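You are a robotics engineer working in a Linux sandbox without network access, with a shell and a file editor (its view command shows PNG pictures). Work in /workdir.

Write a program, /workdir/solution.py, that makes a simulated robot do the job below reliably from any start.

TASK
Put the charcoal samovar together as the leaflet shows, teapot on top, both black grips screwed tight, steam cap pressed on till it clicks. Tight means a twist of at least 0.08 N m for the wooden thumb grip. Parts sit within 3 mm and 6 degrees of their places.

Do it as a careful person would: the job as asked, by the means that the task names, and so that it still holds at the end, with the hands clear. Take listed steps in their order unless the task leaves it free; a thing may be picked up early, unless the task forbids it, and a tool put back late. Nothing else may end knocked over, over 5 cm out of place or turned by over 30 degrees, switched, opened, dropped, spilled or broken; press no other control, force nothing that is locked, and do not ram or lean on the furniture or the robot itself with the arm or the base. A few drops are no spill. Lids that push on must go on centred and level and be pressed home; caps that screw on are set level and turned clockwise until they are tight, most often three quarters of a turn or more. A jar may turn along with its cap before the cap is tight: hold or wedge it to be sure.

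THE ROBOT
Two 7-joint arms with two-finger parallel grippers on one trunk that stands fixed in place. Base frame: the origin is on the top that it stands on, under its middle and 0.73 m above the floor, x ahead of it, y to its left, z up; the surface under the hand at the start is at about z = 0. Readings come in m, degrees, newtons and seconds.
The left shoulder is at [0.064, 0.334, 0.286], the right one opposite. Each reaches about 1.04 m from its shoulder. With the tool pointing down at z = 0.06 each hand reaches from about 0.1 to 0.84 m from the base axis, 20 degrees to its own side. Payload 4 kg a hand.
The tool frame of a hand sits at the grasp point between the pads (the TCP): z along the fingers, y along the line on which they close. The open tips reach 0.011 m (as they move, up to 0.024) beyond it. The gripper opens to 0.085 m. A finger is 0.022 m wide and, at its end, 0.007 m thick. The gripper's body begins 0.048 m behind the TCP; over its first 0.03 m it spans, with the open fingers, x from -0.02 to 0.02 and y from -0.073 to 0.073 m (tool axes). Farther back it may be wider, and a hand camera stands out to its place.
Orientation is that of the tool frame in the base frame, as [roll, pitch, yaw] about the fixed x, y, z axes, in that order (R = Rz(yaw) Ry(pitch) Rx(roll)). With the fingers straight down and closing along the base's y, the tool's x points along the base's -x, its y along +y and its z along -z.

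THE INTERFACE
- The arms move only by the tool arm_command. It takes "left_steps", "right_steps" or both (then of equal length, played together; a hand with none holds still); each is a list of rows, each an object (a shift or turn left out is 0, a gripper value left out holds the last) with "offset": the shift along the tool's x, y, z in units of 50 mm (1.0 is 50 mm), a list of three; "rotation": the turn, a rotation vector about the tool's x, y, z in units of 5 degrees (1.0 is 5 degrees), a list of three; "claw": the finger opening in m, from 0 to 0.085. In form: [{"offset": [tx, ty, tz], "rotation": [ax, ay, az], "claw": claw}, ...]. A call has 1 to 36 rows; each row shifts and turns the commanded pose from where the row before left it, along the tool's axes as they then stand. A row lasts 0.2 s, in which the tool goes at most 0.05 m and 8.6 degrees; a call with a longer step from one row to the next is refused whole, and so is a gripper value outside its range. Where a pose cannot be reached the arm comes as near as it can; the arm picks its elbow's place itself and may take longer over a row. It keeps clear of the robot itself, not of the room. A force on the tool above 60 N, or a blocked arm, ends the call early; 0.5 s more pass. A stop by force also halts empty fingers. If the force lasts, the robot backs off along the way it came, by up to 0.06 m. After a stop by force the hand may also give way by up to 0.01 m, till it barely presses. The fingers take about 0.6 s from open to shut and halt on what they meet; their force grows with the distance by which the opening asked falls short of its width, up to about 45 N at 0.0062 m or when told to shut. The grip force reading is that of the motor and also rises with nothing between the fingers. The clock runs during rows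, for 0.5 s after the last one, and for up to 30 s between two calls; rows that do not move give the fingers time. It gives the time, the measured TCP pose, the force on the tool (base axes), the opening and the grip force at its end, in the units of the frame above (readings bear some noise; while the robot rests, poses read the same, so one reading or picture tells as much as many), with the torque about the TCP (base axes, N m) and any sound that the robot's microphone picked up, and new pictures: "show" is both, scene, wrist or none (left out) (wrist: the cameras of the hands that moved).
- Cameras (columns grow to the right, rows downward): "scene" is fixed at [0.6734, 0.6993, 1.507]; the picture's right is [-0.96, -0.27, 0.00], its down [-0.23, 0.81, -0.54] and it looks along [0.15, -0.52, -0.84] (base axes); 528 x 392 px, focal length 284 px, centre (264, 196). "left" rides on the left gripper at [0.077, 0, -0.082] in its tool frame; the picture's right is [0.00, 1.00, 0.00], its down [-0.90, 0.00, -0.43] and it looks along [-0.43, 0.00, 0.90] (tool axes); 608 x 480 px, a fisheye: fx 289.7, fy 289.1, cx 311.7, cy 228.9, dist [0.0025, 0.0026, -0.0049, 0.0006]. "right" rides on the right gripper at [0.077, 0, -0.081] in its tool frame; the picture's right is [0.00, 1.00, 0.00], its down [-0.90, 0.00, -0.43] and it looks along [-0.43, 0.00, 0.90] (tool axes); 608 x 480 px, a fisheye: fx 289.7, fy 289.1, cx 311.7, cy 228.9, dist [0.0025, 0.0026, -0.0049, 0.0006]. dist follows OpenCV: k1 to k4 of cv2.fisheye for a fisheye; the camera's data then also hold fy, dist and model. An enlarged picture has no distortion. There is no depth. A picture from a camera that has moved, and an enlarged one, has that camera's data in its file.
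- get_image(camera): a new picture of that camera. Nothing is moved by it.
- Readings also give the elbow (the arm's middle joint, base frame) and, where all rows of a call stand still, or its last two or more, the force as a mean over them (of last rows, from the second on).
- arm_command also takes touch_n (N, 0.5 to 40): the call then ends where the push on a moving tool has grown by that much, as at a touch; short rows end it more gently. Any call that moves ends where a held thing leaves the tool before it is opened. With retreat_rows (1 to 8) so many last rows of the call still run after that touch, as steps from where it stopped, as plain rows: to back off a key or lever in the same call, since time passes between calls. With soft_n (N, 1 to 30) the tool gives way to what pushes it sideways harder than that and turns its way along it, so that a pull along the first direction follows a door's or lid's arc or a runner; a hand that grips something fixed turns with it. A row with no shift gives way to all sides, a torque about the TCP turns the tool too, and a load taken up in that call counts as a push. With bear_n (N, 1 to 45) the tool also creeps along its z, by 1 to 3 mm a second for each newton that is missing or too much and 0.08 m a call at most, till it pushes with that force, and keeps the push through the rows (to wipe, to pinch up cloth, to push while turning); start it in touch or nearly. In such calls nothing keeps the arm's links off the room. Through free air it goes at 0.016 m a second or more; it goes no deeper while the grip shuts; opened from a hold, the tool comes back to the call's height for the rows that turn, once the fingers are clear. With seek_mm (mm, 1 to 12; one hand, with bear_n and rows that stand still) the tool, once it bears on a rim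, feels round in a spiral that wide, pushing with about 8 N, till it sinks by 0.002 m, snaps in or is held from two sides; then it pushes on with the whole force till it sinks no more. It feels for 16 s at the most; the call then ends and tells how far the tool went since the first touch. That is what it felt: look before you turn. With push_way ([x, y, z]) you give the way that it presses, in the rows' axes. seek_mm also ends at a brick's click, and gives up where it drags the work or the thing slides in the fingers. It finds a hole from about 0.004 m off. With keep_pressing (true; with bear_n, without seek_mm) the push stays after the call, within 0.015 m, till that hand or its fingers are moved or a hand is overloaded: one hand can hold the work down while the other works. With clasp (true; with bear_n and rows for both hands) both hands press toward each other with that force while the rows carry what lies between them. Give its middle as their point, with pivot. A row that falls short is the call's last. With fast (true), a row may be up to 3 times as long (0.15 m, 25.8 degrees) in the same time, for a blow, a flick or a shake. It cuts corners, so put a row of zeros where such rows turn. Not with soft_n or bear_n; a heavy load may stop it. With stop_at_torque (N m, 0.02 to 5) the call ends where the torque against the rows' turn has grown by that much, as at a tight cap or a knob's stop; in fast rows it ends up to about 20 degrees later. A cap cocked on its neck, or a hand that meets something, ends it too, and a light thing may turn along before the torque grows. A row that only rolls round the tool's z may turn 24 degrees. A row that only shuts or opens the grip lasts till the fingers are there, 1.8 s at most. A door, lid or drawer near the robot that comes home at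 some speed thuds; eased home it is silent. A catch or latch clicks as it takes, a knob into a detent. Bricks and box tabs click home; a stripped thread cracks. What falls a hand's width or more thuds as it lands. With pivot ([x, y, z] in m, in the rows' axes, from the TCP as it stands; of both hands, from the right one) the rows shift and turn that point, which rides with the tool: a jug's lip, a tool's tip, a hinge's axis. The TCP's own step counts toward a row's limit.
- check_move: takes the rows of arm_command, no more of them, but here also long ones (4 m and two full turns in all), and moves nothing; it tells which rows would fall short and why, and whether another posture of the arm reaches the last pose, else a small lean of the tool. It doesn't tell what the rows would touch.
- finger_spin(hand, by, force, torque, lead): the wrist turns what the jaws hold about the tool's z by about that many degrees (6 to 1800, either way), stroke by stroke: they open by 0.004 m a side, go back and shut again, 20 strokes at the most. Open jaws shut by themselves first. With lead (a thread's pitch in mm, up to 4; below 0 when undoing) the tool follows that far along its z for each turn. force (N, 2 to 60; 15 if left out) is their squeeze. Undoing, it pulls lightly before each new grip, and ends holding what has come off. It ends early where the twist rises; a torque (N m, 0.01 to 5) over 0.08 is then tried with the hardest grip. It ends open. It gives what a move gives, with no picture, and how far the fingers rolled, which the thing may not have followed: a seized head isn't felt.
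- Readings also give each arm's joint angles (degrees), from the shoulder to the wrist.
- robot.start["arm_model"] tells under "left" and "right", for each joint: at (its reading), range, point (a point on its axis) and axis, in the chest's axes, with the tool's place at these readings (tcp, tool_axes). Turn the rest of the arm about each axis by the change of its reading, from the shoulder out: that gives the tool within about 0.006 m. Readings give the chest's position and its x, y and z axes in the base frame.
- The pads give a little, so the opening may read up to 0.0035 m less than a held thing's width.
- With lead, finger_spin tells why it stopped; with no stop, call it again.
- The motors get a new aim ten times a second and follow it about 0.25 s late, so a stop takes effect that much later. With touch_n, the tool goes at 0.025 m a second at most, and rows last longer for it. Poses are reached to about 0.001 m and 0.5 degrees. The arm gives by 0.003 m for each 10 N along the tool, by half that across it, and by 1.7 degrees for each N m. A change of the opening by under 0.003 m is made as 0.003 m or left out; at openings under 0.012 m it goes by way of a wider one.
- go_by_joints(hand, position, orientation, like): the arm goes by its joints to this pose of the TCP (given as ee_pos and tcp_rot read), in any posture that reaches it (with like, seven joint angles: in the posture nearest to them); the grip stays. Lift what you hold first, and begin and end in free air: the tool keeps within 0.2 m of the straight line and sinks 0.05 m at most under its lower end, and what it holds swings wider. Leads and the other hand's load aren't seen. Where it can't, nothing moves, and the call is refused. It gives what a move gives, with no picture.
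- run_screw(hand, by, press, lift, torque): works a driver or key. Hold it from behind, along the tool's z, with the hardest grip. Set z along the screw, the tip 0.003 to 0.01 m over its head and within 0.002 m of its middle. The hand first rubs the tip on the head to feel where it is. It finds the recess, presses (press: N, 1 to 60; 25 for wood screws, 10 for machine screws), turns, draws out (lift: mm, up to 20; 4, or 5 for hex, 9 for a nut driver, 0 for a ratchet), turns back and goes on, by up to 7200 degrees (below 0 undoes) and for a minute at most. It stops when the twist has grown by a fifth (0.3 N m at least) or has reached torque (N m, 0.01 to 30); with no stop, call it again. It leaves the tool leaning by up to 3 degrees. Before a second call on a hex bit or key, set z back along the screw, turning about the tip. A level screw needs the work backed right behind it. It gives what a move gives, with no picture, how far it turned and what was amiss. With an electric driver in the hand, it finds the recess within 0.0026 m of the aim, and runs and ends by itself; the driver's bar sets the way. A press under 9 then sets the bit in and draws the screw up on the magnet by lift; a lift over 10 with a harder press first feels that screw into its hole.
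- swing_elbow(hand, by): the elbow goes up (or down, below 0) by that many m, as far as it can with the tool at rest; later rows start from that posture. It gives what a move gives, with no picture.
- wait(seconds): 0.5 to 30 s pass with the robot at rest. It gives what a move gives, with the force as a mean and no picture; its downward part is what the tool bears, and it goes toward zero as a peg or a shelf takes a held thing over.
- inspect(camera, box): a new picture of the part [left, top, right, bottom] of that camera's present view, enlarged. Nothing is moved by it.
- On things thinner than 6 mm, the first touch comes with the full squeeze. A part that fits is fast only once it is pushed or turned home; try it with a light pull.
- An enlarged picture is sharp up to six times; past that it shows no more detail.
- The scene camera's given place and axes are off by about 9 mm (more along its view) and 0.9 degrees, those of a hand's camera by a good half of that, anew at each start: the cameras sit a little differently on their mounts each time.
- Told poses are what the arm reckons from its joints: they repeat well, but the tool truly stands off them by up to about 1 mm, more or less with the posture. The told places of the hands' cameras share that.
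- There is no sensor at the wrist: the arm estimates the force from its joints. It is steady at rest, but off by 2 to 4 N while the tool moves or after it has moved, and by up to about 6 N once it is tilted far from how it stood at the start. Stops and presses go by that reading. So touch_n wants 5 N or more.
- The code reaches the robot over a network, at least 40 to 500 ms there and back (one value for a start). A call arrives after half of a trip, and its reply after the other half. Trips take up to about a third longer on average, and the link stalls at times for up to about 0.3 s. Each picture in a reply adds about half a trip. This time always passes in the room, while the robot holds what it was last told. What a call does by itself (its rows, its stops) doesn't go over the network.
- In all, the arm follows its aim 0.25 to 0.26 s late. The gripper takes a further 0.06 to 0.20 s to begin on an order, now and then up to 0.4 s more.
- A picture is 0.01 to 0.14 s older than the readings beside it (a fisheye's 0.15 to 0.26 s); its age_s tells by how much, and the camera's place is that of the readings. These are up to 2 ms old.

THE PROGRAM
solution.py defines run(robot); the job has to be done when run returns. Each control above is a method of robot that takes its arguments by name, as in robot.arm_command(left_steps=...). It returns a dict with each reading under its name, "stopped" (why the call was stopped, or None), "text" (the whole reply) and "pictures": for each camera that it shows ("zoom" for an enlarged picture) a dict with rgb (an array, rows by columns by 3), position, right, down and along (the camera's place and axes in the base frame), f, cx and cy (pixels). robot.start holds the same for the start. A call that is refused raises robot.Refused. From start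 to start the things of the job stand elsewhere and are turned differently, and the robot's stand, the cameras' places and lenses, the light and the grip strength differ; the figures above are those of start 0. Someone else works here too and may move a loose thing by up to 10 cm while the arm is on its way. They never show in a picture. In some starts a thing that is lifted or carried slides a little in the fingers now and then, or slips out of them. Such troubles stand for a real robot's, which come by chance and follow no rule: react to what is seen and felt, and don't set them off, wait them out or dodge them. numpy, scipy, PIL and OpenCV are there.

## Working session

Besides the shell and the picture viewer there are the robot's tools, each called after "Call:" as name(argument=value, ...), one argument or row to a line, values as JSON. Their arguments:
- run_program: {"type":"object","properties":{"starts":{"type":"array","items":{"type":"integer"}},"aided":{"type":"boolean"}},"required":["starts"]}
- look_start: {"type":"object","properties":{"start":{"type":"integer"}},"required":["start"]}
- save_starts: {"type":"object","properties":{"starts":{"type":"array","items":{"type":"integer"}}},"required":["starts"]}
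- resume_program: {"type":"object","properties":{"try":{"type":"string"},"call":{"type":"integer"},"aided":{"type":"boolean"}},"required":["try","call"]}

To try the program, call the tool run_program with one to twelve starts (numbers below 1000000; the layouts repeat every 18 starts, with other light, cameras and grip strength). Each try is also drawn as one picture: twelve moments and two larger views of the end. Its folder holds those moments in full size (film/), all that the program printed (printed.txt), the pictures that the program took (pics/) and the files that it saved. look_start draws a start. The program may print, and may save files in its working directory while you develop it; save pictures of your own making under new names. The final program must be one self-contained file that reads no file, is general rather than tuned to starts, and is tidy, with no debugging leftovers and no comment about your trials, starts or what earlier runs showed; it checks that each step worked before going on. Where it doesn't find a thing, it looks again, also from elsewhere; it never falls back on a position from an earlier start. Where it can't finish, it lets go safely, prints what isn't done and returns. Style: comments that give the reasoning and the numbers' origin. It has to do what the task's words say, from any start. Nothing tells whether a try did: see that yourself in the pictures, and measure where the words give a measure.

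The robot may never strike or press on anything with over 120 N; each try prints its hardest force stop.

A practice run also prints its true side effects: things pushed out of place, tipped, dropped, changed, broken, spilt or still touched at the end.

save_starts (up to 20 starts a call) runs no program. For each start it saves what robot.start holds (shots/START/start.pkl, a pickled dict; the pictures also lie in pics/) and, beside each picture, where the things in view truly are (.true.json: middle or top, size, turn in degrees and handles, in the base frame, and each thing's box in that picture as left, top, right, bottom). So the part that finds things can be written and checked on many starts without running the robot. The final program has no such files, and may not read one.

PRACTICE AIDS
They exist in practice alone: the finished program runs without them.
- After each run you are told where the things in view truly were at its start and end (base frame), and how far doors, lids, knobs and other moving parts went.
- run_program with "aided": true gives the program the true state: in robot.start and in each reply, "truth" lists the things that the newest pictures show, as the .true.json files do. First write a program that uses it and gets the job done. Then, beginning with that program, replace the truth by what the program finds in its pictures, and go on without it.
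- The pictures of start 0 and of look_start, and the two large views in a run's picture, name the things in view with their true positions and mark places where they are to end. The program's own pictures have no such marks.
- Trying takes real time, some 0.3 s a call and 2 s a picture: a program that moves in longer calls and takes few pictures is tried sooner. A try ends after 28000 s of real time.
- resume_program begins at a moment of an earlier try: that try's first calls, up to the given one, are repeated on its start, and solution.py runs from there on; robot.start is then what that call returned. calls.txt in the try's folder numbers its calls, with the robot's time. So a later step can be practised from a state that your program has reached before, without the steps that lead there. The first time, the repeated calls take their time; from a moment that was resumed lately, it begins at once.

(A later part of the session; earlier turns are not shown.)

```bash
cd /workdir && cat dev/src/10_math.py dev/src/20_shape.py dev/src/40_fit.py
```

```text
import contextlib
import functools
import itertools
from collections import namedtuple

import cv2
import numpy as np
from scipy.optimize import least_squares
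from scipy.spatial.transform import Rotation

MM = 0.001
DEG = np.pi / 180
X, Y, Z = np.eye(3)


class Trouble(Exception):
    """A step did not go as planned; another look and another attempt may mend it."""


class Stuck(Exception):
    """All that might have mended it has been tried."""


# ---------------------------------------------------------------- rigid motions (4 x 4 matrices, metres, radians)

def unit(v):
    v = np.asarray(v, float)
    return v / (np.linalg.norm(v, axis=-1, keepdims=True) + 1e-12)


def frame(rotation=np.eye(3), position=(0, 0, 0)):
    """A pose, or a stack of poses if either argument is a stack."""
    pose = np.zeros(np.broadcast_shapes(np.shape(rotation)[:-2], np.shape(position)[:-1]) + (4, 4))
    pose[..., :3, :3], pose[..., :3, 3], pose[..., 3, 3] = rotation, position, 1
    return pose


def shift(v):
    return frame(position=v)


def turn(vector):
    return frame(Rotation.from_rotvec(vector).as_matrix())


def raised(pose, height):
    return shift(np.multiply.outer(height, Z)) @ pose


def inverse(pose):
    return np.linalg.inv(pose)


def carry(pose, points):
    """Points as moved by a pose, or by each of a stack of poses."""
    if pose.ndim > 2:
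        return np.asarray(points) @ pose[..., :3, :3].swapaxes(-1, -2) + pose[..., None, :3, 3]
    return np.asarray(points) @ pose[:3, :3].T + pose[:3, 3]


def nudge(x):
    """The small motion with shift x[:3] and rotation vector x[3:6]."""
    return frame(cv2.Rodrigues(np.asarray(x[3:6], float))[0], x[:3])


def rotation_vector(pose):
    return Rotation.from_matrix(pose[..., :3, :3]).as_rotvec()


def swing(a, b):
    """The smallest turn that takes direction a to direction b."""
    axis = np.cross(a, b)
    if np.linalg.norm(axis) < 1e-9:
        axis = np.cross(a, X if abs(a[0]) < 0.9 else Y)
    return turn(unit(axis) * angle_between(a, b))


def angle_between(a, b):
    return np.arccos(np.clip((unit(a) * unit(b)).sum(-1), -1, 1))


def heading(v):
    return np.arctan2(v[..., 1], v[..., 0])


def level(angle):
    return np.stack([np.cos(angle), np.sin(angle), np.zeros_like(angle)], -1)


def wrap(angle):
    return (angle + np.pi) % (2 * np.pi) - np.pi


def standing(position, yaw=0.0):
    return shift(position) @ turn(np.multiply.outer(yaw, Z))


def spins(count):
    """Turns about z that divide the full circle evenly."""
    return standing((0, 0, 0), np.arange(count) * 2 * np.pi / count)


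def is_flat(pose):
    return abs(pose[2, 2]) > np.cos(0.1 * DEG)


def alike(a, b, distance, angle):
    return np.linalg.norm(a[:3, 3] - b[:3, 3]) < distance and np.linalg.norm(rotation_vector(inverse(a) @ b)) < angle


def nearest(poses, pose):
    return poses[np.abs(poses - pose).sum((1, 2)).argmin()]


def upright(pose, height):
    """The pose stood straight, with its origin at that height."""
    return standing((*pose[:2, 3], height), heading(pose[:3, 0]))


def apart(a, b):
    """The distance of two places as seen from above."""
    return np.linalg.norm((np.asarray(a) - b)[..., :2], axis=-1)



# ---------------------------------------------------------------- shapes and the edges that they show

def lathe(profile, at=(0, 0, 0), axis=Z):
    """A turned piece. Its closed profile is (radius, height) pairs in mm: out along the foot, up, and back in."""
    return np.reshape(profile, (-1, 2)) * MM, shift(np.array(at) * MM) @ swing(Z, unit(axis))


def rod(a, b, radius):
    length = np.linalg.norm(np.subtract(b, a))
    return lathe([0, 0, radius, 0, radius, length, 0, length], a, np.subtract(b, a))


def bent_rod(corners, radius):
    return [rod(a, b, radius) for a, b in zip(corners, corners[1:])]


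def block(low, high, pose=np.eye(4)):
    """A box between two opposite corners (mm), as half its size and the pose of its middle."""
    return np.subtract(high, low) * MM / 2, pose @ shift(np.add(high, low) * MM / 2)


FAR = 30 * MM  # gaps wider than this are all alike


class Shape:
    """A rigid thing of turned pieces, tubes (their ends draw no edge), wires (edges only) and blocks (bulk only).

    Corners of a profile that turn by less than blunt degrees look rounded, and show only where they form the outline.
    """

    def __init__(self, pieces=(), tubes=(), wires=(), blocks=(), blunt=40):
        self.blunt, self.edged, self.tubes = blunt * DEG, pieces, tubes
        self.pieces, self.wires, self.blocks = [*pieces, *tubes], np.reshape(wires, (-1, 2, 3)) * MM, blocks
        rings, bands = [], []
        cloud = [carry(pose, half * np.array(list(itertools.product((-1, 1), repeat=3)))) for half, pose in blocks]
        for k, (profile, pose) in enumerate(self.pieces):
            cloud.append(carry(pose, np.concatenate([r * level(np.arange(0, 2 * np.pi, min(0.008 / r, 0.5))) + z * Z
                                                     for r, z in profile if r > 0])))
            ahead = np.roll(profile, -1, 0)
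            normal = unit((ahead - profile) @ [[0, -1], [1, 0]])
            for i, (r, z) in enumerate(profile):
                if max(r, ahead[i, 0]) > 0:
                    bands.append([*pose[:3, 3], *pose[:3, 2], r, z, *ahead[i], *normal[i]])
                if r > 0 and k < len(pieces):
                    rings.append((pose, r, z, normal[i - 1], normal[i]))
        self.rings, self.bands, self.sampled = rings, np.reshape(bands, (-1, 12)), {}
        self.clouds, self.cloud = cloud, np.concatenate(cloud)
        self.low, self.high = self.cloud.min(0), self.cloud.max(0)
        self.middle = (self.low + self.high) / 2
        self.radius = np.linalg.norm(self.cloud - self.middle, axis=1).max()

    def split(self):
        """The shape as two: the round core on its axis, and the details that stick out of that and show its turn."""
        return [Shape(*([(profile, pose) for profile, pose in kind if (np.abs(pose[:2, 2:]).max() < 1e-4) == on_axis]
                        for kind in (self.edged, self.tubes))) for on_axis in (True, False)]

    def distance(self, points):
        """How far points (own axes) are outside the shape, up to FAR; below zero inside."""
        gap = np.full(len(points), FAR)
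        near = np.flatnonzero(((points > self.low - FAR) & (points < self.high + FAR)).all(1))
        for profile, pose in self.pieces if len(near) else ():
            x, y, z = ((points[near] - pose[:3, 3]) @ pose[:3, :3]).T
            flat = np.column_stack([np.hypot(x, y), z])
            close = ((flat > profile.min(0) - FAR) & (flat < profile.max(0) + FAR)).all(1)
            (dr, dz), (run_r, run_z) = flat[close].T[..., None] - profile.T[:, None], (np.roll(profile, -1, 0) - profile).T
            s = np.clip((dr * run_r + dz * run_z) / (run_r ** 2 + run_z ** 2), 0, 1)
            walls_beyond = (((dz < 0) != (dz < run_z)) & ((dr * run_z < dz * run_r) == (run_z > 0))).sum(1)
            here = np.hypot(dr - s * run_r, dz - s * run_z).min(1) * (1 - 2 * (walls_beyond % 2))
            gap[near[close]] = np.minimum(gap[near[close]], here)
        for half, pose in self.blocks:
            over = np.abs((points[near] - pose[:3, 3]) @ pose[:3, :3]) - half
            gap[near] = np.minimum(gap[near], np.linalg.norm(np.maximum(over, 0), axis=1) + np.minimum(over.max(1), 0))
        return gap

    def ring_points(self, step):
        """Points round every corner of the profiles, with their tangents and the normals of the two faces there."""
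        if step not in self.sampled:
            out = [np.zeros((0, 4, 3))]
            for pose, r, z, before, after in self.rings:
                t = np.linspace(0, 2 * np.pi, max(8, int(2 * np.pi * r / step)), endpoint=False)[:, None]
                out_ward, axis = np.cos(t) * pose[:3, 0] + np.sin(t) * pose[:3, 1], pose[:3, 2]
                out.append(np.stack([pose[:3, 3] + r * out_ward + z * axis, np.cross(axis, out_ward),
                                     before[0] * out_ward + before[1] * axis,
                                     after[0] * out_ward + after[1] * axis], 1))
            self.sampled[step] = np.concatenate(out).transpose(1, 0, 2)
        return self.sampled[step]

    def hits(self, eye, points):
        """Where the rays from eye (0) through points (1) meet the surface: (rays, bands, 2), inf for a miss."""
        centre, axis, (r0, z0, r1, z1, nr, nz) = self.bands[:, :3], self.bands[:, 3:6], self.bands[:, 6:].T
        ray, off = points - eye, eye - centre
        z_eye, z_ray = (off * axis).sum(1), ray @ axis.T
        rr = (ray * ray).sum(1)[:, None] - z_ray ** 2, ray @ off.T - z_eye * z_ray, (off * off).sum(1) - z_eye ** 2
        k0, k1 = nr * r0 + nz * (z0 - z_eye), -nz * z_ray
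        a, b, c = nr ** 2 * rr[0] - k1 ** 2, nr ** 2 * rr[1] - k0 * k1, nr ** 2 * rr[2] - k0 ** 2
        square = np.where(np.abs(nr) < 1e-6, 0, b * b - a * c)
        out = []
        for sign in (-1, 1):
            t = (-b + sign * np.sqrt(np.maximum(square, 0))) / (a + 1e-30)
            dr = np.sqrt(np.maximum(rr[0] * t * t + 2 * rr[1] * t + rr[2], 0)) - r0
            dz = z_eye + t * z_ray - z0
            along = (dr * (r1 - r0) + dz * (z1 - z0)) / ((r1 - r0) ** 2 + (z1 - z0) ** 2)
            real = (square >= 0) & (t > 0) & (along >= 0) & (along <= 1) & (np.abs(dr * nr + dz * nz) < 1e-5)
            out.append(np.where(real, t, np.inf))
        return np.stack(out, 2)

    def edges(self, eye, step):
        """The edges seen from eye (own axes), about step apart: points, tangents, outward normals, is-outline."""
        step = 1.25 ** round(np.log(step) / np.log(1.25))
        point, tangent, before, after = self.ring_points(step)
        front = [((eye - point) * n).sum(1) > 0 for n in (before, after)]
        keep = (front[0] != front[1]) | (front[0] & ((before * after).sum(1) < np.cos(self.blunt)))
        found = [(point[keep], tangent[keep], unit(before + after)[keep])]
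        for band in self.bands:
            centre, axis, (r0, z0, r1, z1, nr, nz) = band[:3], band[3:6], band[6:]
            height = (eye - centre) @ axis
            toward = eye - centre - height * axis
            graze = (nr * r0 - nz * (height - z0)) / (nr * np.linalg.norm(toward) + 1e-12)
            count = round(np.hypot(r1 - r0, z1 - z0) / step)
            if nr > 0 and abs(graze) < 1 and count:
                toward, s = unit(toward), (np.arange(count)[:, None] + 0.5) / count
                sideways = np.sqrt(1 - graze ** 2) * np.cross(axis, toward)
                for out_ward in (graze * toward + sideways, graze * toward - sideways):
                    run = (r1 - r0) * out_ward + (z1 - z0) * axis
                    found.append((centre + r0 * out_ward + z0 * axis + s * run, unit(run) + 0 * s,
                                  nr * out_ward + nz * axis + 0 * s))
        for a, b in self.wires:
            count = max(1, round(np.linalg.norm(b - a) / step))
            s = (np.arange(count)[:, None] + 0.5) / count
            found.append((a + s * (b - a), unit(b - a) + 0 * s, Z + 0 * s))
        point, tangent, normal = (np.concatenate(v) for v in zip(*found))
        first = self.hits(eye, point + 0.08 * MM * normal).min((1, 2), initial=np.inf)
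        seen = first > 1
        return point[seen], tangent[seen], normal[seen], np.isinf(first[seen])


# ---------------------------------------------------------------- pictures, and fitting shapes to them

class View:
    """A whole (fisheye) or an enlarged (pinhole) picture. told is the camera's told pose, fix its mount's error."""

    def __init__(self, picture, fix=np.eye(4)):
        axes = np.column_stack([picture["right"], picture["down"], picture["along"]])
        self.told = frame(Rotation.from_matrix(axes).as_matrix(), picture["position"])
        self.camera = self.told @ fix
        self.rgb, self.f, self.dist = picture["rgb"], picture["f"], picture.get("dist")
        self.scale = np.array([self.f, picture.get("fy", self.f)])
        self.centre = np.array([picture["cx"], picture["cy"]]) - 0.5
        self.free = np.zeros(self.rgb.shape[:2], np.uint8)
        self.free[4:-4, 4:-4] = 1
        if self.dist is not None:  # the fisheye's image ends about 62 degrees off its axis
            self.free &= cv2.circle(0 * self.free, self.centre.astype(int), int(60 * DEG * self.f), 1, -1)
        self.blockers = []  # shapes that may hide what is looked for, each with its pose as seen from the camera
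        self.maps = {}
        # The root lifts the faint edges of black parts to a par with those of bright ones.
        tone = cv2.GaussianBlur(np.sqrt(self.rgb.astype(np.float32) + 8) * 16, (0, 0), 1.0)
        self.slopes = [cv2.Sobel(tone, cv2.CV_32F, *order, scale=1 / 8) for order in ((1, 0), (0, 1))]
        self.grain = max(0.35, float(np.quantile(np.linalg.norm(self.slopes[0][::3, ::3], axis=2), 0.3)))

    def pixels(self, points):
        """Columns and rows of points that are given in the camera's axes."""
        if self.dist is None:
            return self.centre + self.scale * points[..., :2] / np.maximum(points[..., 2:], 1e-3)
        aside = np.hypot(points[..., :1], points[..., 1:2]) + 1e-9
        angle = np.minimum(np.arctan2(aside, points[..., 2:]), np.pi / 2)
        return self.centre + self.scale * points[..., :2] * (angle * np.polyval([*self.dist[::-1], 1], angle ** 2) / aside)

    def project(self, points):
        return self.pixels(carry(inverse(self.camera), points))

    def sees(self, pixels):
        return sample(self.free, pixels, cv2.INTER_NEAREST) > 0

    def outline(self, shape, pose, spacing=5):
        """A shape's edges (pose in the camera's axes) that the picture can show: points, pixels, outward normals."""
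        step = spacing * max(pose[2, 3], 0.05) / self.f
        point, tangent, normal, outer = shape.edges(inverse(pose)[:3, 3], step)
        pixel, ahead, beside = (self.pixels(carry(pose, point + 1e-4 * d)) for d in (0, tangent, normal))
        across = unit(ahead - pixel) @ [[0, -1], [1, 0]]
        across *= np.where(((beside - pixel) * across).sum(1) < 0, -1, 1)[:, None]
        # Edges that run toward the camera are drawn short; they count by their length in the picture.
        length = np.minimum(np.linalg.norm(ahead - pixel, axis=1) * step / 1e-4 / spacing, 1.5)
        # Edges that fall on top of each other count once.
        cells = np.unique((pixel / spacing).round() @ [1, 4096], return_inverse=True)[1]
        length *= np.minimum(1.6 / np.bincount(cells, length + 1e-9), 1)[cells]
        keep = self.sees(pixel)
        for other, its_pose in self.blockers:
            into = inverse(its_pose)
            keep[keep] = other.hits(into[:3, 3], carry(into @ pose, point[keep])).min((1, 2), initial=9) > 0.995
        return point[keep], pixel[keep], across[keep], length[keep], outer[keep]

    def crossings(self, pixel, across, reach):
        """How surely a sharp edge crosses each normal (0 to 1), and at which offset, in steps of one pixel."""
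        steps = np.arange(-reach - 3, reach + 4, dtype=float)
        along = across @ [[0, 1], [-1, 0]]
        line = pixel[:, None] + steps[:, None] * across[:, None]
        sx, sy = (sum(sample(s, line + k * along[:, None]) for k in (-1.5, 0, 1.5)) / 3 for s in self.slopes)
        rise = np.linalg.norm(sx * across[:, None, :1] + sy * across[:, None, 1:], axis=2)
        skew = np.linalg.norm(sx * along[:, None, :1] + sy * along[:, None, 1:], axis=2)[:, 3:-3]
        mid, left, right = rise[:, 3:-3], rise[:, 2:-4], rise[:, 4:-2]
        # Shadows and reflections are soft: only what stands out from the slope 3 px to the side counts.
        sharp = np.maximum(mid - np.minimum(rise[:, :-6], rise[:, 6:]) / 2 - (rise[:, :-6] + rise[:, 6:]) / 4, 0)
        sure = sharp ** 2 / (sharp ** 2 + (2.5 * self.grain) ** 2) / (1 + (skew / (0.35 * mid + 1e-6)) ** 4)
        peak = (mid >= left) & (mid > right) & self.sees(line[:, 3:-3])
        offset = steps[3:-3] + np.clip((right - left) / (2 * (2 * mid - left - right) + 1e-6), -0.5, 0.5)
        return sure * peak, offset


def sample(image, pixels, how=cv2.INTER_LINEAR):
    where = np.clip(pixels, -99, 9999).astype(np.float32)
    if where.size == 0:
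        return np.zeros(where.shape[:-1] + image.shape[2:], image.dtype)
    grid = where.reshape(-1, where.shape[-2], 2)
    return cv2.remap(image, grid, None, how).reshape(where.shape[:-1] + image.shape[2:])


def solve(shape, views, place, spread, widths, x=None, spacing=5):
    """Finds the numbers x for which the shape, at place(x, view) in each camera's axes, lies on the pictures' edges.

    spread is how far each number is expected to be from zero. Each round pairs the model's edges with those in the
    picture within about one of widths (px). Also returns the share and the length (px) of the edges that were met.
    """
    spread = np.asarray(spread, float)
    x = np.zeros(len(spread)) if x is None else np.array(x, float)
    loose = np.flatnonzero(spread)
    for width in widths:
        normal, pull = np.diag(spread[loose] ** -2.0), -x[loose] / spread[loose] ** 2
        met = total = 0.0
        for view in views:
            pose = place(x, view)
            point, pixel, across, length, _ = view.outline(shape, pose, spacing)
            if not len(point):
                continue
            sure, offset = view.crossings(pixel, across, int(2.5 * width + 1))
            near = sure * np.exp(-0.5 * (offset / width) ** 2)
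            met += length @ (sure * np.exp(-0.5 * offset ** 2)).max(1)
            total += length.sum()
            if width < 2:
                near = near * (near == near.max(1, keepdims=True))
            weight = near.sum(1)
            miss = (near * offset).sum(1) / (weight + 1e-9)
            # Neighbouring points share their errors, so each is taken as good to no better than 1 px.
            weight = length * weight / (weight + 0.3) / max(1.0, width / 2) ** 2
            moved = [view.pixels(carry(place(x + 1e-5 * np.eye(len(x))[i], view), point)) for i in loose]
            slope = (((np.array(moved) - pixel) * across).sum(2) / 1e-5).T
            normal += slope.T @ (slope * weight[:, None])
            pull += slope.T @ (weight * miss)
        x[loose] += np.linalg.solve(normal, pull)
    return x, met / max(total, 1.0), met * spacing


COARSE = (8, 8, 6, 6, 4, 4, 3, 2)
FINE = (3, 2, 1.5, 1.2, 1, 1)


class Match(namedtuple("Match", "pose share length")):
    @property
    def merit(self):
        """The evidence for a fit: the length of the edges met, less half the length of those missed."""
        return self.length * (1.5 - 0.5 / max(self.share, 0.01))

    @property
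    def worth(self):
        """A fit that may tilt always does a little better than a flat one, so it has to do clearly better."""
        return self.merit * (1 if is_flat(self.pose) else 0.88)

    @property
    def sure(self):
        """The right shape meets 0.6 to 0.95 of its edges; a wrong one, under 0.55 or only a short stretch."""
        return self.share > 0.55 and self.merit > 150


def fit(shape, views, pose, spread, widths=COARSE + FINE, pivot=None, x=None, spacing=5):
    """Refines a pose. spread is along and about the pivot's axes, by default the shape's own, at its middle."""
    pivot = pose @ shift(shape.middle[2] * Z) if pivot is None else pivot
    before, after = {view: inverse(view.camera) @ pivot for view in views}, inverse(pivot) @ pose
    x, share, length = solve(shape, views, lambda x, view: before[view] @ nudge(x) @ after, spread, widths, x, spacing)
    return Match(pivot @ nudge(x) @ after, share, length)
```

```bash
cd /workdir && cat dev/src/45_search.py dev/src/47_rough.py dev/src/50_arm.py; cat dev/hooks.py dev/lim.py dev/lg.sh dev/build.sh dev/resume.sh
```

```text
def covered(view, clouds, margin):
    """The part of a picture that convex clouds of points (camera's axes) cover, widened by margin (px)."""
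    mask = np.zeros_like(view.free)
    for points in clouds:
        points = points[points[:, 2] > 0.015]
        if len(points) > 2:
            cv2.fillConvexPoly(mask, cv2.convexHull(view.pixels(points).round().astype(np.int32)), 1)
    return cv2.dilate(mask, np.ones((2 * margin + 1,) * 2, np.uint8)) > 0


def hide_hand(view, opening):
    """Marks the part of a picture that the camera's own hand covers."""
    to_camera = inverse(view.camera) @ view.told @ inverse(MOUNT)
    view.free[covered(view, [carry(to_camera, bar_points(bar, 15)) for bar in hand_bars(opening)],
                      int(0.004 * view.f) + 1)] = 0


def edge_maps(view, cell):
    """For each of twelve directions, how clearly a sharp edge with that normal passes each cell of the picture."""
    sx, sy = view.slopes
    xx, xy, yy = (cv2.GaussianBlur((a * b).sum(2), (0, 0), 1.0) for a, b in ((sx, sx), (sx, sy), (sy, sy)))
    size = np.sqrt((sx * sx + sy * sy).sum(2))
    sharp = np.maximum(size - cv2.GaussianBlur(size, (0, 0), 3.0), 0)
    sure = sharp ** 2 / (sharp ** 2 + (2 * view.grain) ** 2) * view.free
    spin = np.hypot(xx - yy, 2 * xy) + 1e-6
    maps = []
    for k in range(12):
        alike = ((xx - yy) * np.cos(k * np.pi / 6) + 2 * xy * np.sin(k * np.pi / 6)) / spin
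        wide = cv2.dilate(sure * np.maximum(alike, 0) ** 4, np.ones((cell, cell), np.uint8))
        maps.append(cv2.GaussianBlur(wide, (0, 0), 0.6 * cell)[::cell, ::cell])
    maps = np.array(maps, np.float32)
    # Texture answers in all directions; taking off the mean keeps it from passing for an outline.
    return maps - 0.5 * maps.mean(0)


def search(shape, view, poses, reach, blur, keep):
    """Slides each pose up to reach across the picture, in steps of about blur (both m); returns the best ones."""
    to_camera = inverse(view.camera)
    scale = view.f / (to_camera @ poses[0])[2, 3]
    cell = max(2, round(blur * scale))
    n = max(1, round(reach * scale / cell))
    if cell not in view.maps:
        view.maps[cell] = edge_maps(view, cell)
    maps = np.pad(view.maps[cell], ((0, 0), (n, n + 1), (n, n + 1)))
    windows = np.lib.stride_tricks.sliding_window_view(maps, (2 * n + 1, 2 * n + 1), (1, 2))
    found = []
    for pose in poses:
        seen = to_camera @ pose
        _, pixel, across, length, outer = view.outline(shape, seen, 2.5 * cell)
        if len(pixel) < 6:
            continue
        column, row = (pixel / cell).round().astype(int).T
        bins = (np.arctan2(across[:, 1], across[:, 0]) / np.pi * 12).round().astype(int) % 12
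        weight = length * (1 + outer)
        score = np.tensordot(weight, windows[bins, row, column], 1) / weight.sum() ** 0.75
        r, c = np.unravel_index(score.argmax(), score.shape)
        slide = np.array([c - n, r - n, 0]) * cell * seen[2, 3] / view.f
        # Sliding changes the side from which the thing is seen, so it is turned along with the line of sight.
        spin = swing(seen[:3, 3], seen[:3, 3] + slide)[:3, :3]
        found.append((score.max(), view.camera @ frame(spin @ seen[:3, :3], seen[:3, 3] + slide)))
    return [pose for _, pose in sorted(found, key=lambda f: -f[0])[:keep]]


def directions(count):
    """Unit vectors spread evenly over the sphere, from straight up to straight down."""
    z, t = np.linspace(1, -1, count), np.arange(count) * np.pi * (3 - np.sqrt(5))
    return np.column_stack([np.sqrt(1 - z * z) * np.cos(t), np.sqrt(1 - z * z) * np.sin(t), z])



def log_colours(rgb, blur):
    return np.log(cv2.GaussianBlur(rgb.astype(np.float32), (0, 0), blur) + 8)


def paleness(view):
    """High for board and paper, middling for wood, low for brass, in light or shadow. Print is closed over first."""
    closed = cv2.morphologyEx(view.rgb, cv2.MORPH_CLOSE, cv2.getStructuringElement(cv2.MORPH_ELLIPSE, (19, 19)))
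    return log_colours(closed, 1.5) @ np.float32([-0.85, 0, 1])


def scan(views, images, inner, outer, poses):
    """For each pose, by how much the images are higher at its inner points than at the outer ones paired with them."""
    score = 0.0
    for view, image in zip(views, images):
        a, b = (view.project(carry(poses, points)) for points in (inner, outer))
        # Capping each pair keeps a few strong contrasts from outvoting the rest of the outline.
        score = score + (np.clip(sample(image, a) - sample(image, b), -0.1, 0.2) * view.sees(a) * view.sees(b)).mean(1)
    return score


def border(corners, width):
    """Pairs of points along a rectangle's sides, width inside and width outside of it."""
    ahead = np.roll(corners, -1, 0) - corners
    inward = np.repeat(unit(np.roll(ahead, -1, 0)), 8, 0)
    line = (corners[:, None] + np.linspace(0.08, 0.92, 8)[:, None] * ahead[:, None]).reshape(-1, 3)
    return line + width * inward, line - width * inward


def table_poses(yaws, height=0.0):
    """A coarse grid of poses over the part of the table that the arms can reach."""
    grid = np.stack(np.meshgrid(np.arange(0.1, 0.9, 0.02), np.arange(-0.8, 0.8, 0.02), [height]), -1).reshape(-1, 3)
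    return (shift(grid)[:, None] @ standing((0, 0, 0), np.array(yaws) * DEG)).reshape(-1, 4, 4)


def roughly(views, pairs, poses):
    """That one of the poses which suits the pictures best, refined by ever smaller random steps."""
    images, random = [paleness(view) for view in views], np.random.default_rng(0)
    batches = np.array_split(poses, len(poses) // 4000 + 1)
    pose = poses[np.concatenate([scan(views, images, *pairs(0.025), batch) for batch in batches]).argmax()]
    for width in (0.02, 0.016, 0.012, 0.01):
        poses = pose @ standing(random.normal(0, 0.6 * width, (600, 3)) * (1, 1, 0), random.normal(0, 2 * width, 600))
        pose = poses[scan(views, images, *pairs(width), poses).argmax()]
    return pose


CELL = 2 * MM


def blobs(colours, shown):
    """Spots that stand out from their surroundings in a map of the ground: their contrast and cell, the best first."""
    # Shadows darken the ground but hardly change its hue, so brightness counts for less.
    colours = colours @ np.float32([[0.12, 0.7, 0.4], [0.12, 0, -0.8], [0.12, -0.7, 0.4]])

    def mean(size):
        weight = cv2.GaussianBlur(shown.astype(np.float32), (0, 0), size)[..., None]
        return cv2.GaussianBlur(colours * shown[..., None], (0, 0), size) / np.where(weight > 0.6, weight, np.nan)

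    found = []
    for radius in (4, 6, 9, 14, 22, 36):
        middle, around = mean(0.5 * radius), np.pad(mean(0.25 * radius), ((64, 64), (64, 64), (0, 0)), constant_values=np.nan)
        steps = 64 + (1.7 * radius * level(np.arange(12) * 30 * DEG)[:, :2]).round().astype(int)
        contrast = np.array([np.linalg.norm(middle - around[r:r + len(shown), c:c + shown.shape[1]], axis=2)
                             for r, c in steps])
        # An edge or a stripe looks the same both ways along itself; a spot differs along every line through it.
        score = np.nan_to_num(np.fmin.reduce(np.fmin(contrast[:6], contrast[6:]) + np.fmax(contrast[:6], contrast[6:]))) / 2
        score[np.isnan(contrast).sum(0) > 5] = 0
        peaks = (score == cv2.dilate(score, np.ones((2 * radius + 1,) * 2, np.uint8))) & (score > 0.05)
        found += [(score[tuple(cell)], cell) for cell in np.argwhere(peaks)]
    return sorted(found, key=lambda blob: -blob[0])


# ---------------------------------------------------------------- one arm

UPPER_ARM, FOREARM, WRIST = 0.4209, 0.3144, 0.3096  # from the joints' places in robot.start["arm_model"]
PACE = 0.04  # m to a row in free air: four fifths of what is allowed


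def lean_of(tools):
    return angle_between(tools[..., :3, 2], -Z)


def lean_and_yaw(poses):
    """Splits tool poses into the swing from straight down (a rotation vector) and the heading of x before it."""
    x, z = poses[..., :3, 0], poses[..., :3, 2]
    return (unit(np.cross(-Z, z)) * angle_between(-Z, z)[..., None],
            heading(x + x[..., 2:] / (1.0001 - z[..., 2:]) * (z - Z)))


def tool_pose(position, yaw, lean=np.zeros(3)):
    return shift(position) @ turn(lean) @ standing((0, 0, 0), yaw + np.pi) @ DOWN


def rows_needed(path, pace=PACE):
    """How many rows it takes to each pose of a path, with at most pace (m) and 7.5 degrees to a row."""
    steps = inverse(path[:-1]) @ path[1:]
    return np.cumsum([0, *np.maximum(np.linalg.norm(steps[:, :3, 3], axis=1) / pace,
                                     np.linalg.norm(rotation_vector(steps), axis=1) / (7.5 * DEG))])


class Arm:
    def __init__(self, robot, side):
        self.robot, self.side = robot, side
        start = robot.start
        chest = frame(np.transpose(start["chest axes"]), start["chest position"])
        self.shoulder = carry(chest, start["arm_model"][side]["point"][1])
        self.lens = start["pictures"][side]
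        self.fix = np.eye(4)  # the camera's true place in its told axes
        self.load = self.held = None  # the part in the fingers, and its pose in the tool's axes
        self.clicked = False
        # Home lies beside the work and above the leaflet, with every joint far from its end.
        outward = np.sign(self.shoulder[1]) * 25 * DEG
        self.home = tool_pose(self.shoulder + 0.42 * level(outward) + 0.085 * Z, outward)
        self.note(start)

    def note(self, reply):
        """Takes in a reply. Returns whether it ended at the touch or the twist that was asked for."""
        self.reply, self.opening = reply, reply[self.side + "_opening"]
        axes = Rotation.from_euler("xyz", reply[self.side + "_tcp_rot"], degrees=True).as_matrix()
        self.pose = frame(axes, reply[self.side + "_ee_pos"])
        self.clicked |= any(sound in str(reply.get("heard")) for sound in ("snap", "click"))
        if reply["stopped"] and "asked" not in reply["stopped"]:
            raise Trouble(f"the {self.side} arm was stopped ({reply['stopped']})")
        return bool(reply["stopped"])

    def forearm(self, poses):
        """With the elbow up: the wrist's place as seen from the shoulder, and the direction from the elbow to it."""
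        wrist = poses[..., :3, 3] - WRIST * poses[..., :3, 2] - self.shoulder
        span = np.linalg.norm(wrist, axis=-1, keepdims=True)
        pitch = np.arcsin(wrist[..., 2:] / span) - np.arccos(
            np.clip((span ** 2 + FOREARM ** 2 - UPPER_ARM ** 2) / (2 * span * FOREARM), -1, 1))
        return wrist, np.cos(pitch) * level(heading(wrist)) + np.sin(pitch) * Z

    def posture(self, poses):
        """The span from shoulder to wrist, the wrist's bearing and bend, and the tool's roll."""
        wrist, along = self.forearm(poses)
        return (np.linalg.norm(wrist, axis=-1), heading(wrist), angle_between(along, poses[..., :3, 2]),
                wrap(lean_and_yaw(poses)[1] - heading(wrist)))

    def forearm_points(self, poses, swings=(-25, 0, 25)):
        """Points on the forearm (48 mm in radius), with the elbow swung aside from its top by each of swings."""
        wrist, along = self.forearm(poses)
        side = unit(np.cross(Z, wrist))
        grid = [(-back, *0.048 * level(t * DEG)[:2]) for back in np.arange(-0.03, FOREARM + 0.05, 0.04)
                for t in range(0, 360, 45)]
        points = grid @ np.stack([along, side, np.cross(side, along)], -2)
        return (self.shoulder + wrist)[..., None, :] + np.concatenate(
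            [carry(turn(unit(wrist) * angle * DEG), points) for angle in swings], -2)

    def bulk(self, poses):
        """Points on the hand, its load and the forearm, for each of the tool's poses."""
        points = hand_points(self.opening, 14)
        if self.load:
            points = np.concatenate([points, carry(self.held, self.load.shape.cloud)])
        return np.concatenate([carry(poses, points), self.forearm_points(poses)], -2)

    def strain(self, poses):
        """How near tool poses come to the joints' ends: 0 at ease, about 1 at a limit, infinite beyond it."""
        span, _, bend, roll = self.posture(poses)
        # The elbow's range gives spans of 0.25 to 0.735 m; the wrist bends by 117 and rolls by 175 degrees.
        room = np.array([(span - 0.26) / 0.05, (0.725 - span) / 0.04, (115 * DEG - bend) / (12 * DEG),
                         (165 * DEG - np.abs(roll)) / (80 * DEG)])
        return np.where((room > 0).all(0), (np.maximum(1 - room, 0) ** 2).sum(0), np.inf)

    def rows(self, poses):
        steps = inverse(np.array([self.pose, *poses[:-1]])) @ poses
        return [{"offset": list(offset / 0.05), "rotation": list(vector / (5 * DEG))}
                for offset, vector in zip(steps[:, :3, 3], rotation_vector(steps))]

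    def command(self, rows, **options):
        return self.note(self.robot.arm_command(**{self.side + "_steps": rows}, **options))

    def can_follow(self, poses):
        return "fall short" not in self.robot.check_move(**{self.side + "_steps": self.rows(poses)})["text"]

    def curve(self, goal, count, first=np.zeros(3), second=np.zeros(3)):
        """Poses from here to goal along a cubic curve, whose two control points are pulled off the straight line."""
        u = np.linspace(0, 1, count)[:, None]
        ends = np.array([self.pose, goal])
        (here, there), (leans, yaws), (_, bearings, _, rolls) = ends[:, :3, 3], lean_and_yaw(ends), self.posture(ends)
        position = here + u * (there - here) + 3 * u * (1 - u) * ((1 - u) * first + u * second)
        # Going by the wrist's roll, not by the shorter way round, keeps the last joint off its end.
        sweep = wrap(yaws[1] - yaws[0])
        if abs(sweep) > 20 * DEG:
            sweep = rolls[1] - rolls[0] + wrap(bearings[1] - bearings[0])
        return tool_pose(position, yaws[0] + u[:, 0] * sweep, leans[0] + u * (leans[1] - leans[0]))

    def follow(self, path, pace=PACE, **options):
        """Runs along a dense path. Returns whether a touch ended it."""
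        effort = rows_needed(path, pace)
        ends = np.linspace(0, effort[-1], int(effort[-1] / 31) + 2)
        for begin, end in zip(ends, ends[1:]):
            # Two slower rows ease each end of a call, and two that stand still let the arm settle.
            count = int(end - begin) + 3
            speed = np.minimum(np.minimum(np.arange(1, count + 1), np.arange(count, 0, -1)), 3)
            marks = np.searchsorted(effort, begin + (end - begin) * np.cumsum(speed) / speed.sum() - 1e-9)
            if self.command(self.rows(path[marks]) + [{}] * 2, **options):
                return True
        return False

    def slide(self, goal, pace=0.02, **options):
        """Goes straight to goal."""
        return self.follow(self.curve(goal, 1000), pace, **options)

    def sink(self, tool, high, low, pace, force):
        """Goes to high over tool and on down to low, or to a touch. It is one call, as each adds 0.3 mm of error."""
        path = np.concatenate([self.curve(raised(tool, high), 200), raised(tool, np.linspace(high, low, 800))])
        # A push that grows slowly may pass unfelt, but the arm yields to it and stays short of its aim.
        return self.follow(path, pace, touch_n=force) or self.pose[2, 3] > path[-1, 2, 3] + 2.5 * MM

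    def roll(self, angle):
        """Rolls about the tool's z, at most 22 degrees to a row."""
        count = int(abs(angle) / (22 * DEG)) + 1
        self.command([{"rotation": [0, 0, angle / count / (5 * DEG)]}] * count + [{}])

    def fingers(self, opening):
        self.command([{"claw": float(min(opening, OPEN))}])

    def lift_elbow(self):
        """Swings the elbow back to its top, if it has strayed from there."""
        wrist, along = self.forearm(self.pose)
        if np.linalg.norm(self.shoulder + wrist - FOREARM * along - self.reply[self.side + "_elbow"]) > 0.07:
            with contextlib.suppress(self.robot.Refused):  # it is as high as it can get
                self.note(self.robot.swing_elbow(hand=self.side, by=0.3))

    def unwind(self):
        """Goes home by the joints, into the posture with the elbow up and the wrist's roll in mid range."""
        angles = Rotation.from_matrix(self.home[:3, :3]).as_euler("xyz", degrees=True)
        self.note(self.robot.go_by_joints(hand=self.side, position=list(self.home[:3, 3]), orientation=list(angles),
                                          like=[-25, 15, 0, 80, 0, 85, 0]))

    def view(self, picture):
        view = View(picture, self.fix)
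        hide_hand(view, self.opening)
        # The camera's told place is steadier than the tool's reading.
        self.pose = view.told @ inverse(MOUNT)
        return view

    def glance(self):
        return self.view(self.robot.get_image(camera=self.side)["pictures"][self.side])

    def look(self, point, radius):
        """An enlarged picture of the ball of that radius round point."""
        x, y, z = carry(inverse(self.pose @ MOUNT @ self.fix), point)
        # The fisheye maps angles off its axis evenly to pixels; a box under 102 px would show no more detail.
        middle = [self.lens["cx"], self.lens["cy"]] + self.lens["f"] * np.arctan2(np.hypot(x, y), z) * unit([x, y])
        half = np.clip(1.08 * self.lens["f"] * np.arctan2(radius, np.linalg.norm([x, y, z])), 51, 220)
        middle = np.clip(middle, half, np.array(self.lens["rgb"].shape[1::-1]) - half)
        box = [int(v) for v in (*(middle - half), *(middle + half))]
        picture = self.robot.inspect(camera=self.side, box=box)["pictures"]["zoom"]
        # A very wide box, once straightened, shows less in its middle than the whole picture does.
        return self.view(picture) if picture["f"] > self.lens["f"] else self.glance()


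# ======== development hooks
import pickle, time, traceback
np.set_printoptions(precision=2, suppress=True, linewidth=200)
_LOG=open('log.txt','w'); _print=print
def print(*a): _print(*a,file=_LOG,flush=True)
_N=[0]; _T0=time.process_time()
def draw(view,shape,pose,im=None,sp=6):
    im=view.rgb.copy() if im is None else im
    p,px,ac,l,o=view.outline(shape,inverse(view.camera)@pose,sp)
    if len(p):
        s,off=view.crossings(px,ac,3); g=(s*np.exp(-.5*off**2)).max(1)
        for q,k in zip(px,g): cv2.circle(im,(int(q[0]*8),int(q[1]*8)),8,(0,255,0) if k>.4 else (255,0,255),-1,cv2.LINE_AA,3)
    return im
def keep(name,view,shape=None,pose=None,**extra):
    _N[0]+=1; n='%03d_%s'%(_N[0],name.replace(' ','_'))
    im=view.rgb if shape is None else draw(view,shape,pose)
    cv2.imwrite(n+'.jpg',im[...,::-1],[cv2.IMWRITE_JPEG_QUALITY,88])
    pickle.dump(dict(png=cv2.imencode('.png',view.rgb)[1],free=cv2.imencode('.png',view.free)[1],told=view.told,camera=view.camera,f=view.f,centre=view.centre,pose=pose,dist=view.dist,scale=view.scale,**extra),open(n+'.pkl','wb'))
    return n
def delta(a,b,shape=None):
    d=inverse(a)@b
    if shape is not None: m=shift(shape.middle[2]*Z); d=inverse(m)@d@m
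    return '%s %s'%(np.round(d[:3,3]*1e3,1),np.round(rotation_vector(d)/DEG,1))
def T_(J): return 't%.0f'%_START[1].last['time']
def tr(J,thing,pose):
    T=_START[1].last.get('truth')
    c=[t for t in T or () if t['name']==thing.name or 'grip' in t['name'] and 'grip' in thing.name or t['name']=='charcoal samovar' and thing.name=='samovar body']
    if not c: return ''
    m=carry(pose,min(thing.members,key=lambda t:t.name!=thing.name).shape.middle); t=min(c,key=lambda t:np.linalg.norm(m-t['centre']))
    if thing.name=='samovar body': return ' TRUE %s %.0f'%(np.round((pose-truth_pose(t,thing))[:2,3]*1e3,1),wrap(heading(pose[:3,0])-t['yaw']*DEG)/DEG)
    return ' TRUE %s tilt %.0f/%d'%(np.round((m-t['centre'])*1e3),angle_between(pose[:3,2],Z)/DEG,t['tilt'])+('' if thing.round else ' dyaw %.0f'%(wrap(heading(pose[:3,0])-t['yaw']*DEG)/DEG))
def ctx(J): return dict(things=[(t.name,t.pose) for t in (*J.things(),J.board) if t.pose is not None],held=[(a.load.name,a.pose@a.held) for a in J.arms if a.load],truth=_START[1].last.get('truth'))
def wrapm(cls,name):
    old=getattr(cls,name)
    def deco(f):
        setattr(cls,name,lambda *a,**k:f(old,*a,**k))
    return deco
@wrapm(Eyes,'refit')
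def _(old,self,thing,views,pose,allowed,reach=0.0,pivot=None):
    m=old(self,thing,views,pose,allowed,reach,pivot)
    ns=[keep(('held_' if pivot is not None else '')+thing.name,v,thing.shape,m.pose,prior=pose,pivot=pivot,allowed=allowed,share=m.share,**ctx(self)) for v in views]
    d=delta(pose,m.pose,thing.shape) if pivot is None else delta(pivot,m.pose@inverse(pose)@pivot)
    print('  %s sh %.2f len %.0f d %s%s'%(ns[0],m.share,m.length,d,tr(self,thing,m.pose)))
    return m
@wrapm(Eyes,'check_load')
def _(old,self,arm):
    h=arm.held; old(self,arm)
    if not alike(h,arm.held,2*MM,3*DEG): print('  LOAD MOVED',delta(h,arm.held),tr(self,arm.load,arm.pose@arm.held))
@wrapm(Arm,'look')
def _(old,self,point,radius):
    v=old(self,point,radius); _START[2]=v; return v
@wrapm(Arm,'glance')
def _(old,self):
    v=old(self); keep('glance_'+self.side,v); return v
@wrapm(Finder,'recognise')
def _(old,self,thing,view,point):
    m=old(self,thing,view,point); view.__dict__.setdefault('rec',[]).append((m.merit,thing,m)); return m
@wrapm(Finder,'identify')
def _(old,self,arm,point):
    c=ctx(self); r=old(self,arm,point); v=_START[2]; rec=sorted(v.rec,key=lambda r:-r[0]); _,th,m=rec[0]
    n=keep('spot',v,th.shape,m.pose,point=point,**c)
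    print('  %s %s %s %s%s'%(T_(self),n,'FOUND' if r else 'none %s'%point,' | '.join('%s %.2f %.0f'%(t.name[-10:],m.share,k) for k,t,m in rec[:2] if k>0),tr(self,th,m.pose) if r else ''))
    return r
@wrapm(Finder,'examine')
def _(old,self,arm,part):
    p=part.pose; c=ctx(self)
    try: old(self,arm,part)
    finally:
        v=_START[2]; m=v.rec[0][2]; n=keep('examine_'+part.name,v,part.shape,p if part.pose is None else part.pose,prior=p,**c)
        print('  %s anew %.2f %.0f'%(n,m.share,m.merit),'GONE' if part.pose is None else 'd '+delta(p,part.pose,part.shape)+tr(self,part,part.pose))
@wrapm(Arm,'note')
def _(old,self,reply):
    extra=[k+': '+str(v) for k,v in reply.items() if k in('heard','fingers rolled')]
    r=reply['stopped']
    if (r and 'changed by' not in r) or extra: print('    t',reply['time'],self.side,'STOP',(r or '')[:90],extra,'F',reply[self.side+'_ft_force'],'op',reply[self.side+'_opening'])
    return old(self,reply)
@wrapm(Arm,'sink')
def _(old,self,tool,high,low,pace,force):
    r=old(self,tool,high,low,pace,force); print('  sink',r,np.round((self.pose-tool)[:3,3]*1e3,1),'F',self.reply[self.side+'_ft_force'],'op %.1f'%(self.opening*1e3)); return r
@wrapm(Planner,'plan')
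def _(old,self,part):
    p=old(self,part); T=part.pose@p.grasp
    print('%s cpu %.0f PLAN %s %s cost %.2f w %.0f lean %.0f tip %s %s'%(T_(self),time.process_time()-_T0,part.name,p.arm.side,p.cost,p.width*1e3,lean_of(T)/DEG,np.round(carry(p.grasp,[0,0,tip_reach(p.width)])*1e3),'seat' if p.target.is_seat else 'REST'))
    return p
@wrapm(Scene,'reach')
def _(old,self,arm,goal,onward=()):
    r=old(self,arm,goal,onward)
    if not r: print('  NO REACH',arm.side,goal[:3,3],np.round(arm.posture(goal),2))
    return r
@wrapm(Arm,'lift_elbow')
def _(old,self):
    e=np.array(self.reply[self.side+'_elbow']); t=self.reply['time']; old(self)
    if self.reply['time']>t: print('  elbow',self.side,e,'->',np.array(self.reply[self.side+'_elbow']),'lean %.0f'%(lean_of(self.pose)/DEG))
@wrapm(Arm,'unwind')
def _(old,self): print('  unwind',self.side); old(self)
@wrapm(Job,'misfit')
def _(old,self,part,pose):
    r=old(self,part,pose); print('  MISFIT %s aside %.1f up %.1f ang %.1f due %.1f'%(part.name,r[0]*1e3,r[1]*1e3,r[2]/DEG,apart(pose[:3,3],part.due()[:3,3])*1e3)); return r
@wrapm(Job,'advance')
def _(old,self,part):
    save_state(self,part.name); print(T_(self),'call',_CALLS[0],'ADVANCE',part.name); old(self,part)
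@wrapm(Job,'get_bearings')
def _(old,self):
    if not restore(self): old(self); save_state(self,'bearings'); print(T_(self),'bearings, fix',[delta(np.eye(4),a.fix) for a in self.arms],[delta(truth_pose(t,None),th.pose) for th in (self.board,self.leaflet) for t in _START[0].get('truth',()) if t['name']=='samovar '+th.name])
def save_state(J,tag):
    st=dict(fix=[a.fix for a in J.arms],things={t.name:{k:getattr(t,k,None) for k in('pose','mounted','fast','doubted','last_seen','strokes')} for t in (J.body,*J.parts,J.board,J.peg,J.leaflet)},calls=_CALLS[0],start={k:v for k,v in _START[0].items() if k!='pictures'},lens={a.side:{**a.lens,'rgb':a.lens['rgb'].shape} for a in J.arms})
    pickle.dump(st,open('state_%03d_%s.pkl'%(_CALLS[0],tag.replace(' ','_')),'wb'))
_CALLS=[0]; _START=[None]*3
class Counted:
    def __init__(s,robot):
        s.r=robot; s.start=robot.start; s.Refused=robot.Refused
        if 'STATE' in globals():
            s.start={**STATE['start'],**robot.start,'pictures':{k:{**v,'rgb':np.zeros(v['rgb'],np.uint8)} for k,v in STATE['lens'].items()}}; _CALLS[0]=STATE['calls']
        _START[0]=s.last=s.start; _START[1]=s
    def __getattr__(s,n):
        f=getattr(s.r,n)
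        def g(**k):
            _CALLS[0]+=1; r=f(**k)
            if 'time' in r: s.last=r
            return r
        return g
@wrapm(Scene,'step_back')
def _(old,self):
    if 'STATE' not in globals(): old(self)
@wrapm(Job,'persist')
def _(old,self,name,step):
    names=[p.name for p in self.parts]
    if not('STATE' in globals() and name in names[:-1] and self.parts[names.index(name)+1].mounted): old(self,name,step)
def restore(J):
    if 'STATE' not in globals(): return False
    for a,f in zip(J.arms,STATE['fix']): a.fix=f; a.note(_START[0])
    for t in (J.body,*J.parts,J.board,J.peg,J.leaflet): t.__dict__.update(STATE['things'][t.name]); t.fast=t.__dict__.pop('done',None) or getattr(t,'fast',False)
    return True
_run=run
def run(robot):
    try: _run(Counted(robot))
    except Exception: print(traceback.format_exc()[-2500:])
    finally: print('END',T_(0),'cpu %.0f'%(time.process_time()-_T0)); _print([l[:150] for l in open('log.txt').read().splitlines()[-2:]])
# ---- watchdog
class Enough(BaseException): pass
LIMITS=dict(time=1700,troubles=6,until=None,advances=99)
_old_print=print
def print(*a):
    _old_print(*a)
    if isinstance(a[0],str) and any(a[0].startswith(p.name+': ') for p in samovar_names):
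        LIMITS['troubles']-=1
        if LIMITS['troubles']<0: raise Enough
samovar_names=samovar_set()[1]
@wrapm(Arm,'note')
def _(old,self,reply):
    if reply['time']>LIMITS['time']: raise Enough
    return old(self,reply)
@wrapm(Job,'advance')
def _(old,self,part):
    LIMITS['advances']-=1
    if part.name==LIMITS['until'] or LIMITS['advances']<0: save_state(self,part.name); raise Enough
    old(self,part)
_run2=run
def run(robot):
    try: _run2(robot)
    except Enough: pass
@wrapm(Finder,'find')
def _(old,self,wanted,around=None):
    if 'STATE' not in globals() or len(wanted)==1: old(self,wanted,around)
LIMITS.update(troubles=7,time=1700)
#!/bin/sh
# short view of a run's log: only what is unusual
for f in /workdir/runs/$1_*/log.txt; do echo "== $f"; python - "$f" <<'P'
import sys,re
none=0
for l in open(sys.argv[1]):
    l=l.rstrip()
    if 'spot none' in l: none+=1; continue
    m=re.search(r' sh ([\d.]+)',l)
    if m and float(m[1])>=.5:
        t=re.search(r'TRUE \[([^\]]*)\]',l)
        if not t or max(abs(float(x)) for x in t[1].split())<2.6 or max(abs(float(x)) for x in t[1].split())>40 or int(l.split('_')[0])<13: continue
    elif 'examine' in l and 'GONE' not in l:
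        t=re.search(r'TRUE \[([^\]]*)\] tilt (\d+)/(\d+)',l)
        if not t or (max(abs(float(x)) for x in t[1].split())<2.6 and t[3]=='0'): continue
    elif 'FOUND' in l:
        t=re.search(r'TRUE \[([^\]]*)\] tilt (\d+)/(\d+)',l)
        if not t or (max(abs(float(x)) for x in t[1].split())<3.6 and t[3]=='0'): continue
    elif 'ADVANCE' in l or 'unwind' in l or 'rolled: 60' in l: continue
    elif l.startswith('  sink'):
        v=[float(x) for x in re.search(r'\[([^\]]*)\]',l)[1].split()]
        if max(abs(v[0]),abs(v[1]))<1.3 and abs(v[2])<2.9: continue
    elif 'MISFIT' in l:
        v=l.split(); print('   ',' '.join(v[-9:])); continue
    l=re.sub(r' cpu \d+ PLAN','',l).replace('the twist at the wrist rose to the torque asked for','twist')
    print(l[:165])
print('empty spots',none)
P
done
#!/bin/sh
# usage: dev/build.sh [extra files appended]
cd /workdir && cat dev/src/*.py "$@" > solution.py && python -c "import ast;ast.parse(open('solution.py').read())" && wc -l solution.py
#!/bin/sh
# usage: dev/resume.sh STATE.pkl extra files
S=$1; shift
python -c "import base64,sys;print('import pickle,base64\nSTATE=pickle.loads(base64.b64decode(%r))'%base64.b64encode(open('$S','rb').read()))" > /tmp/state.py
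/workdir/dev/build.sh /tmp/state.py "$@"
```

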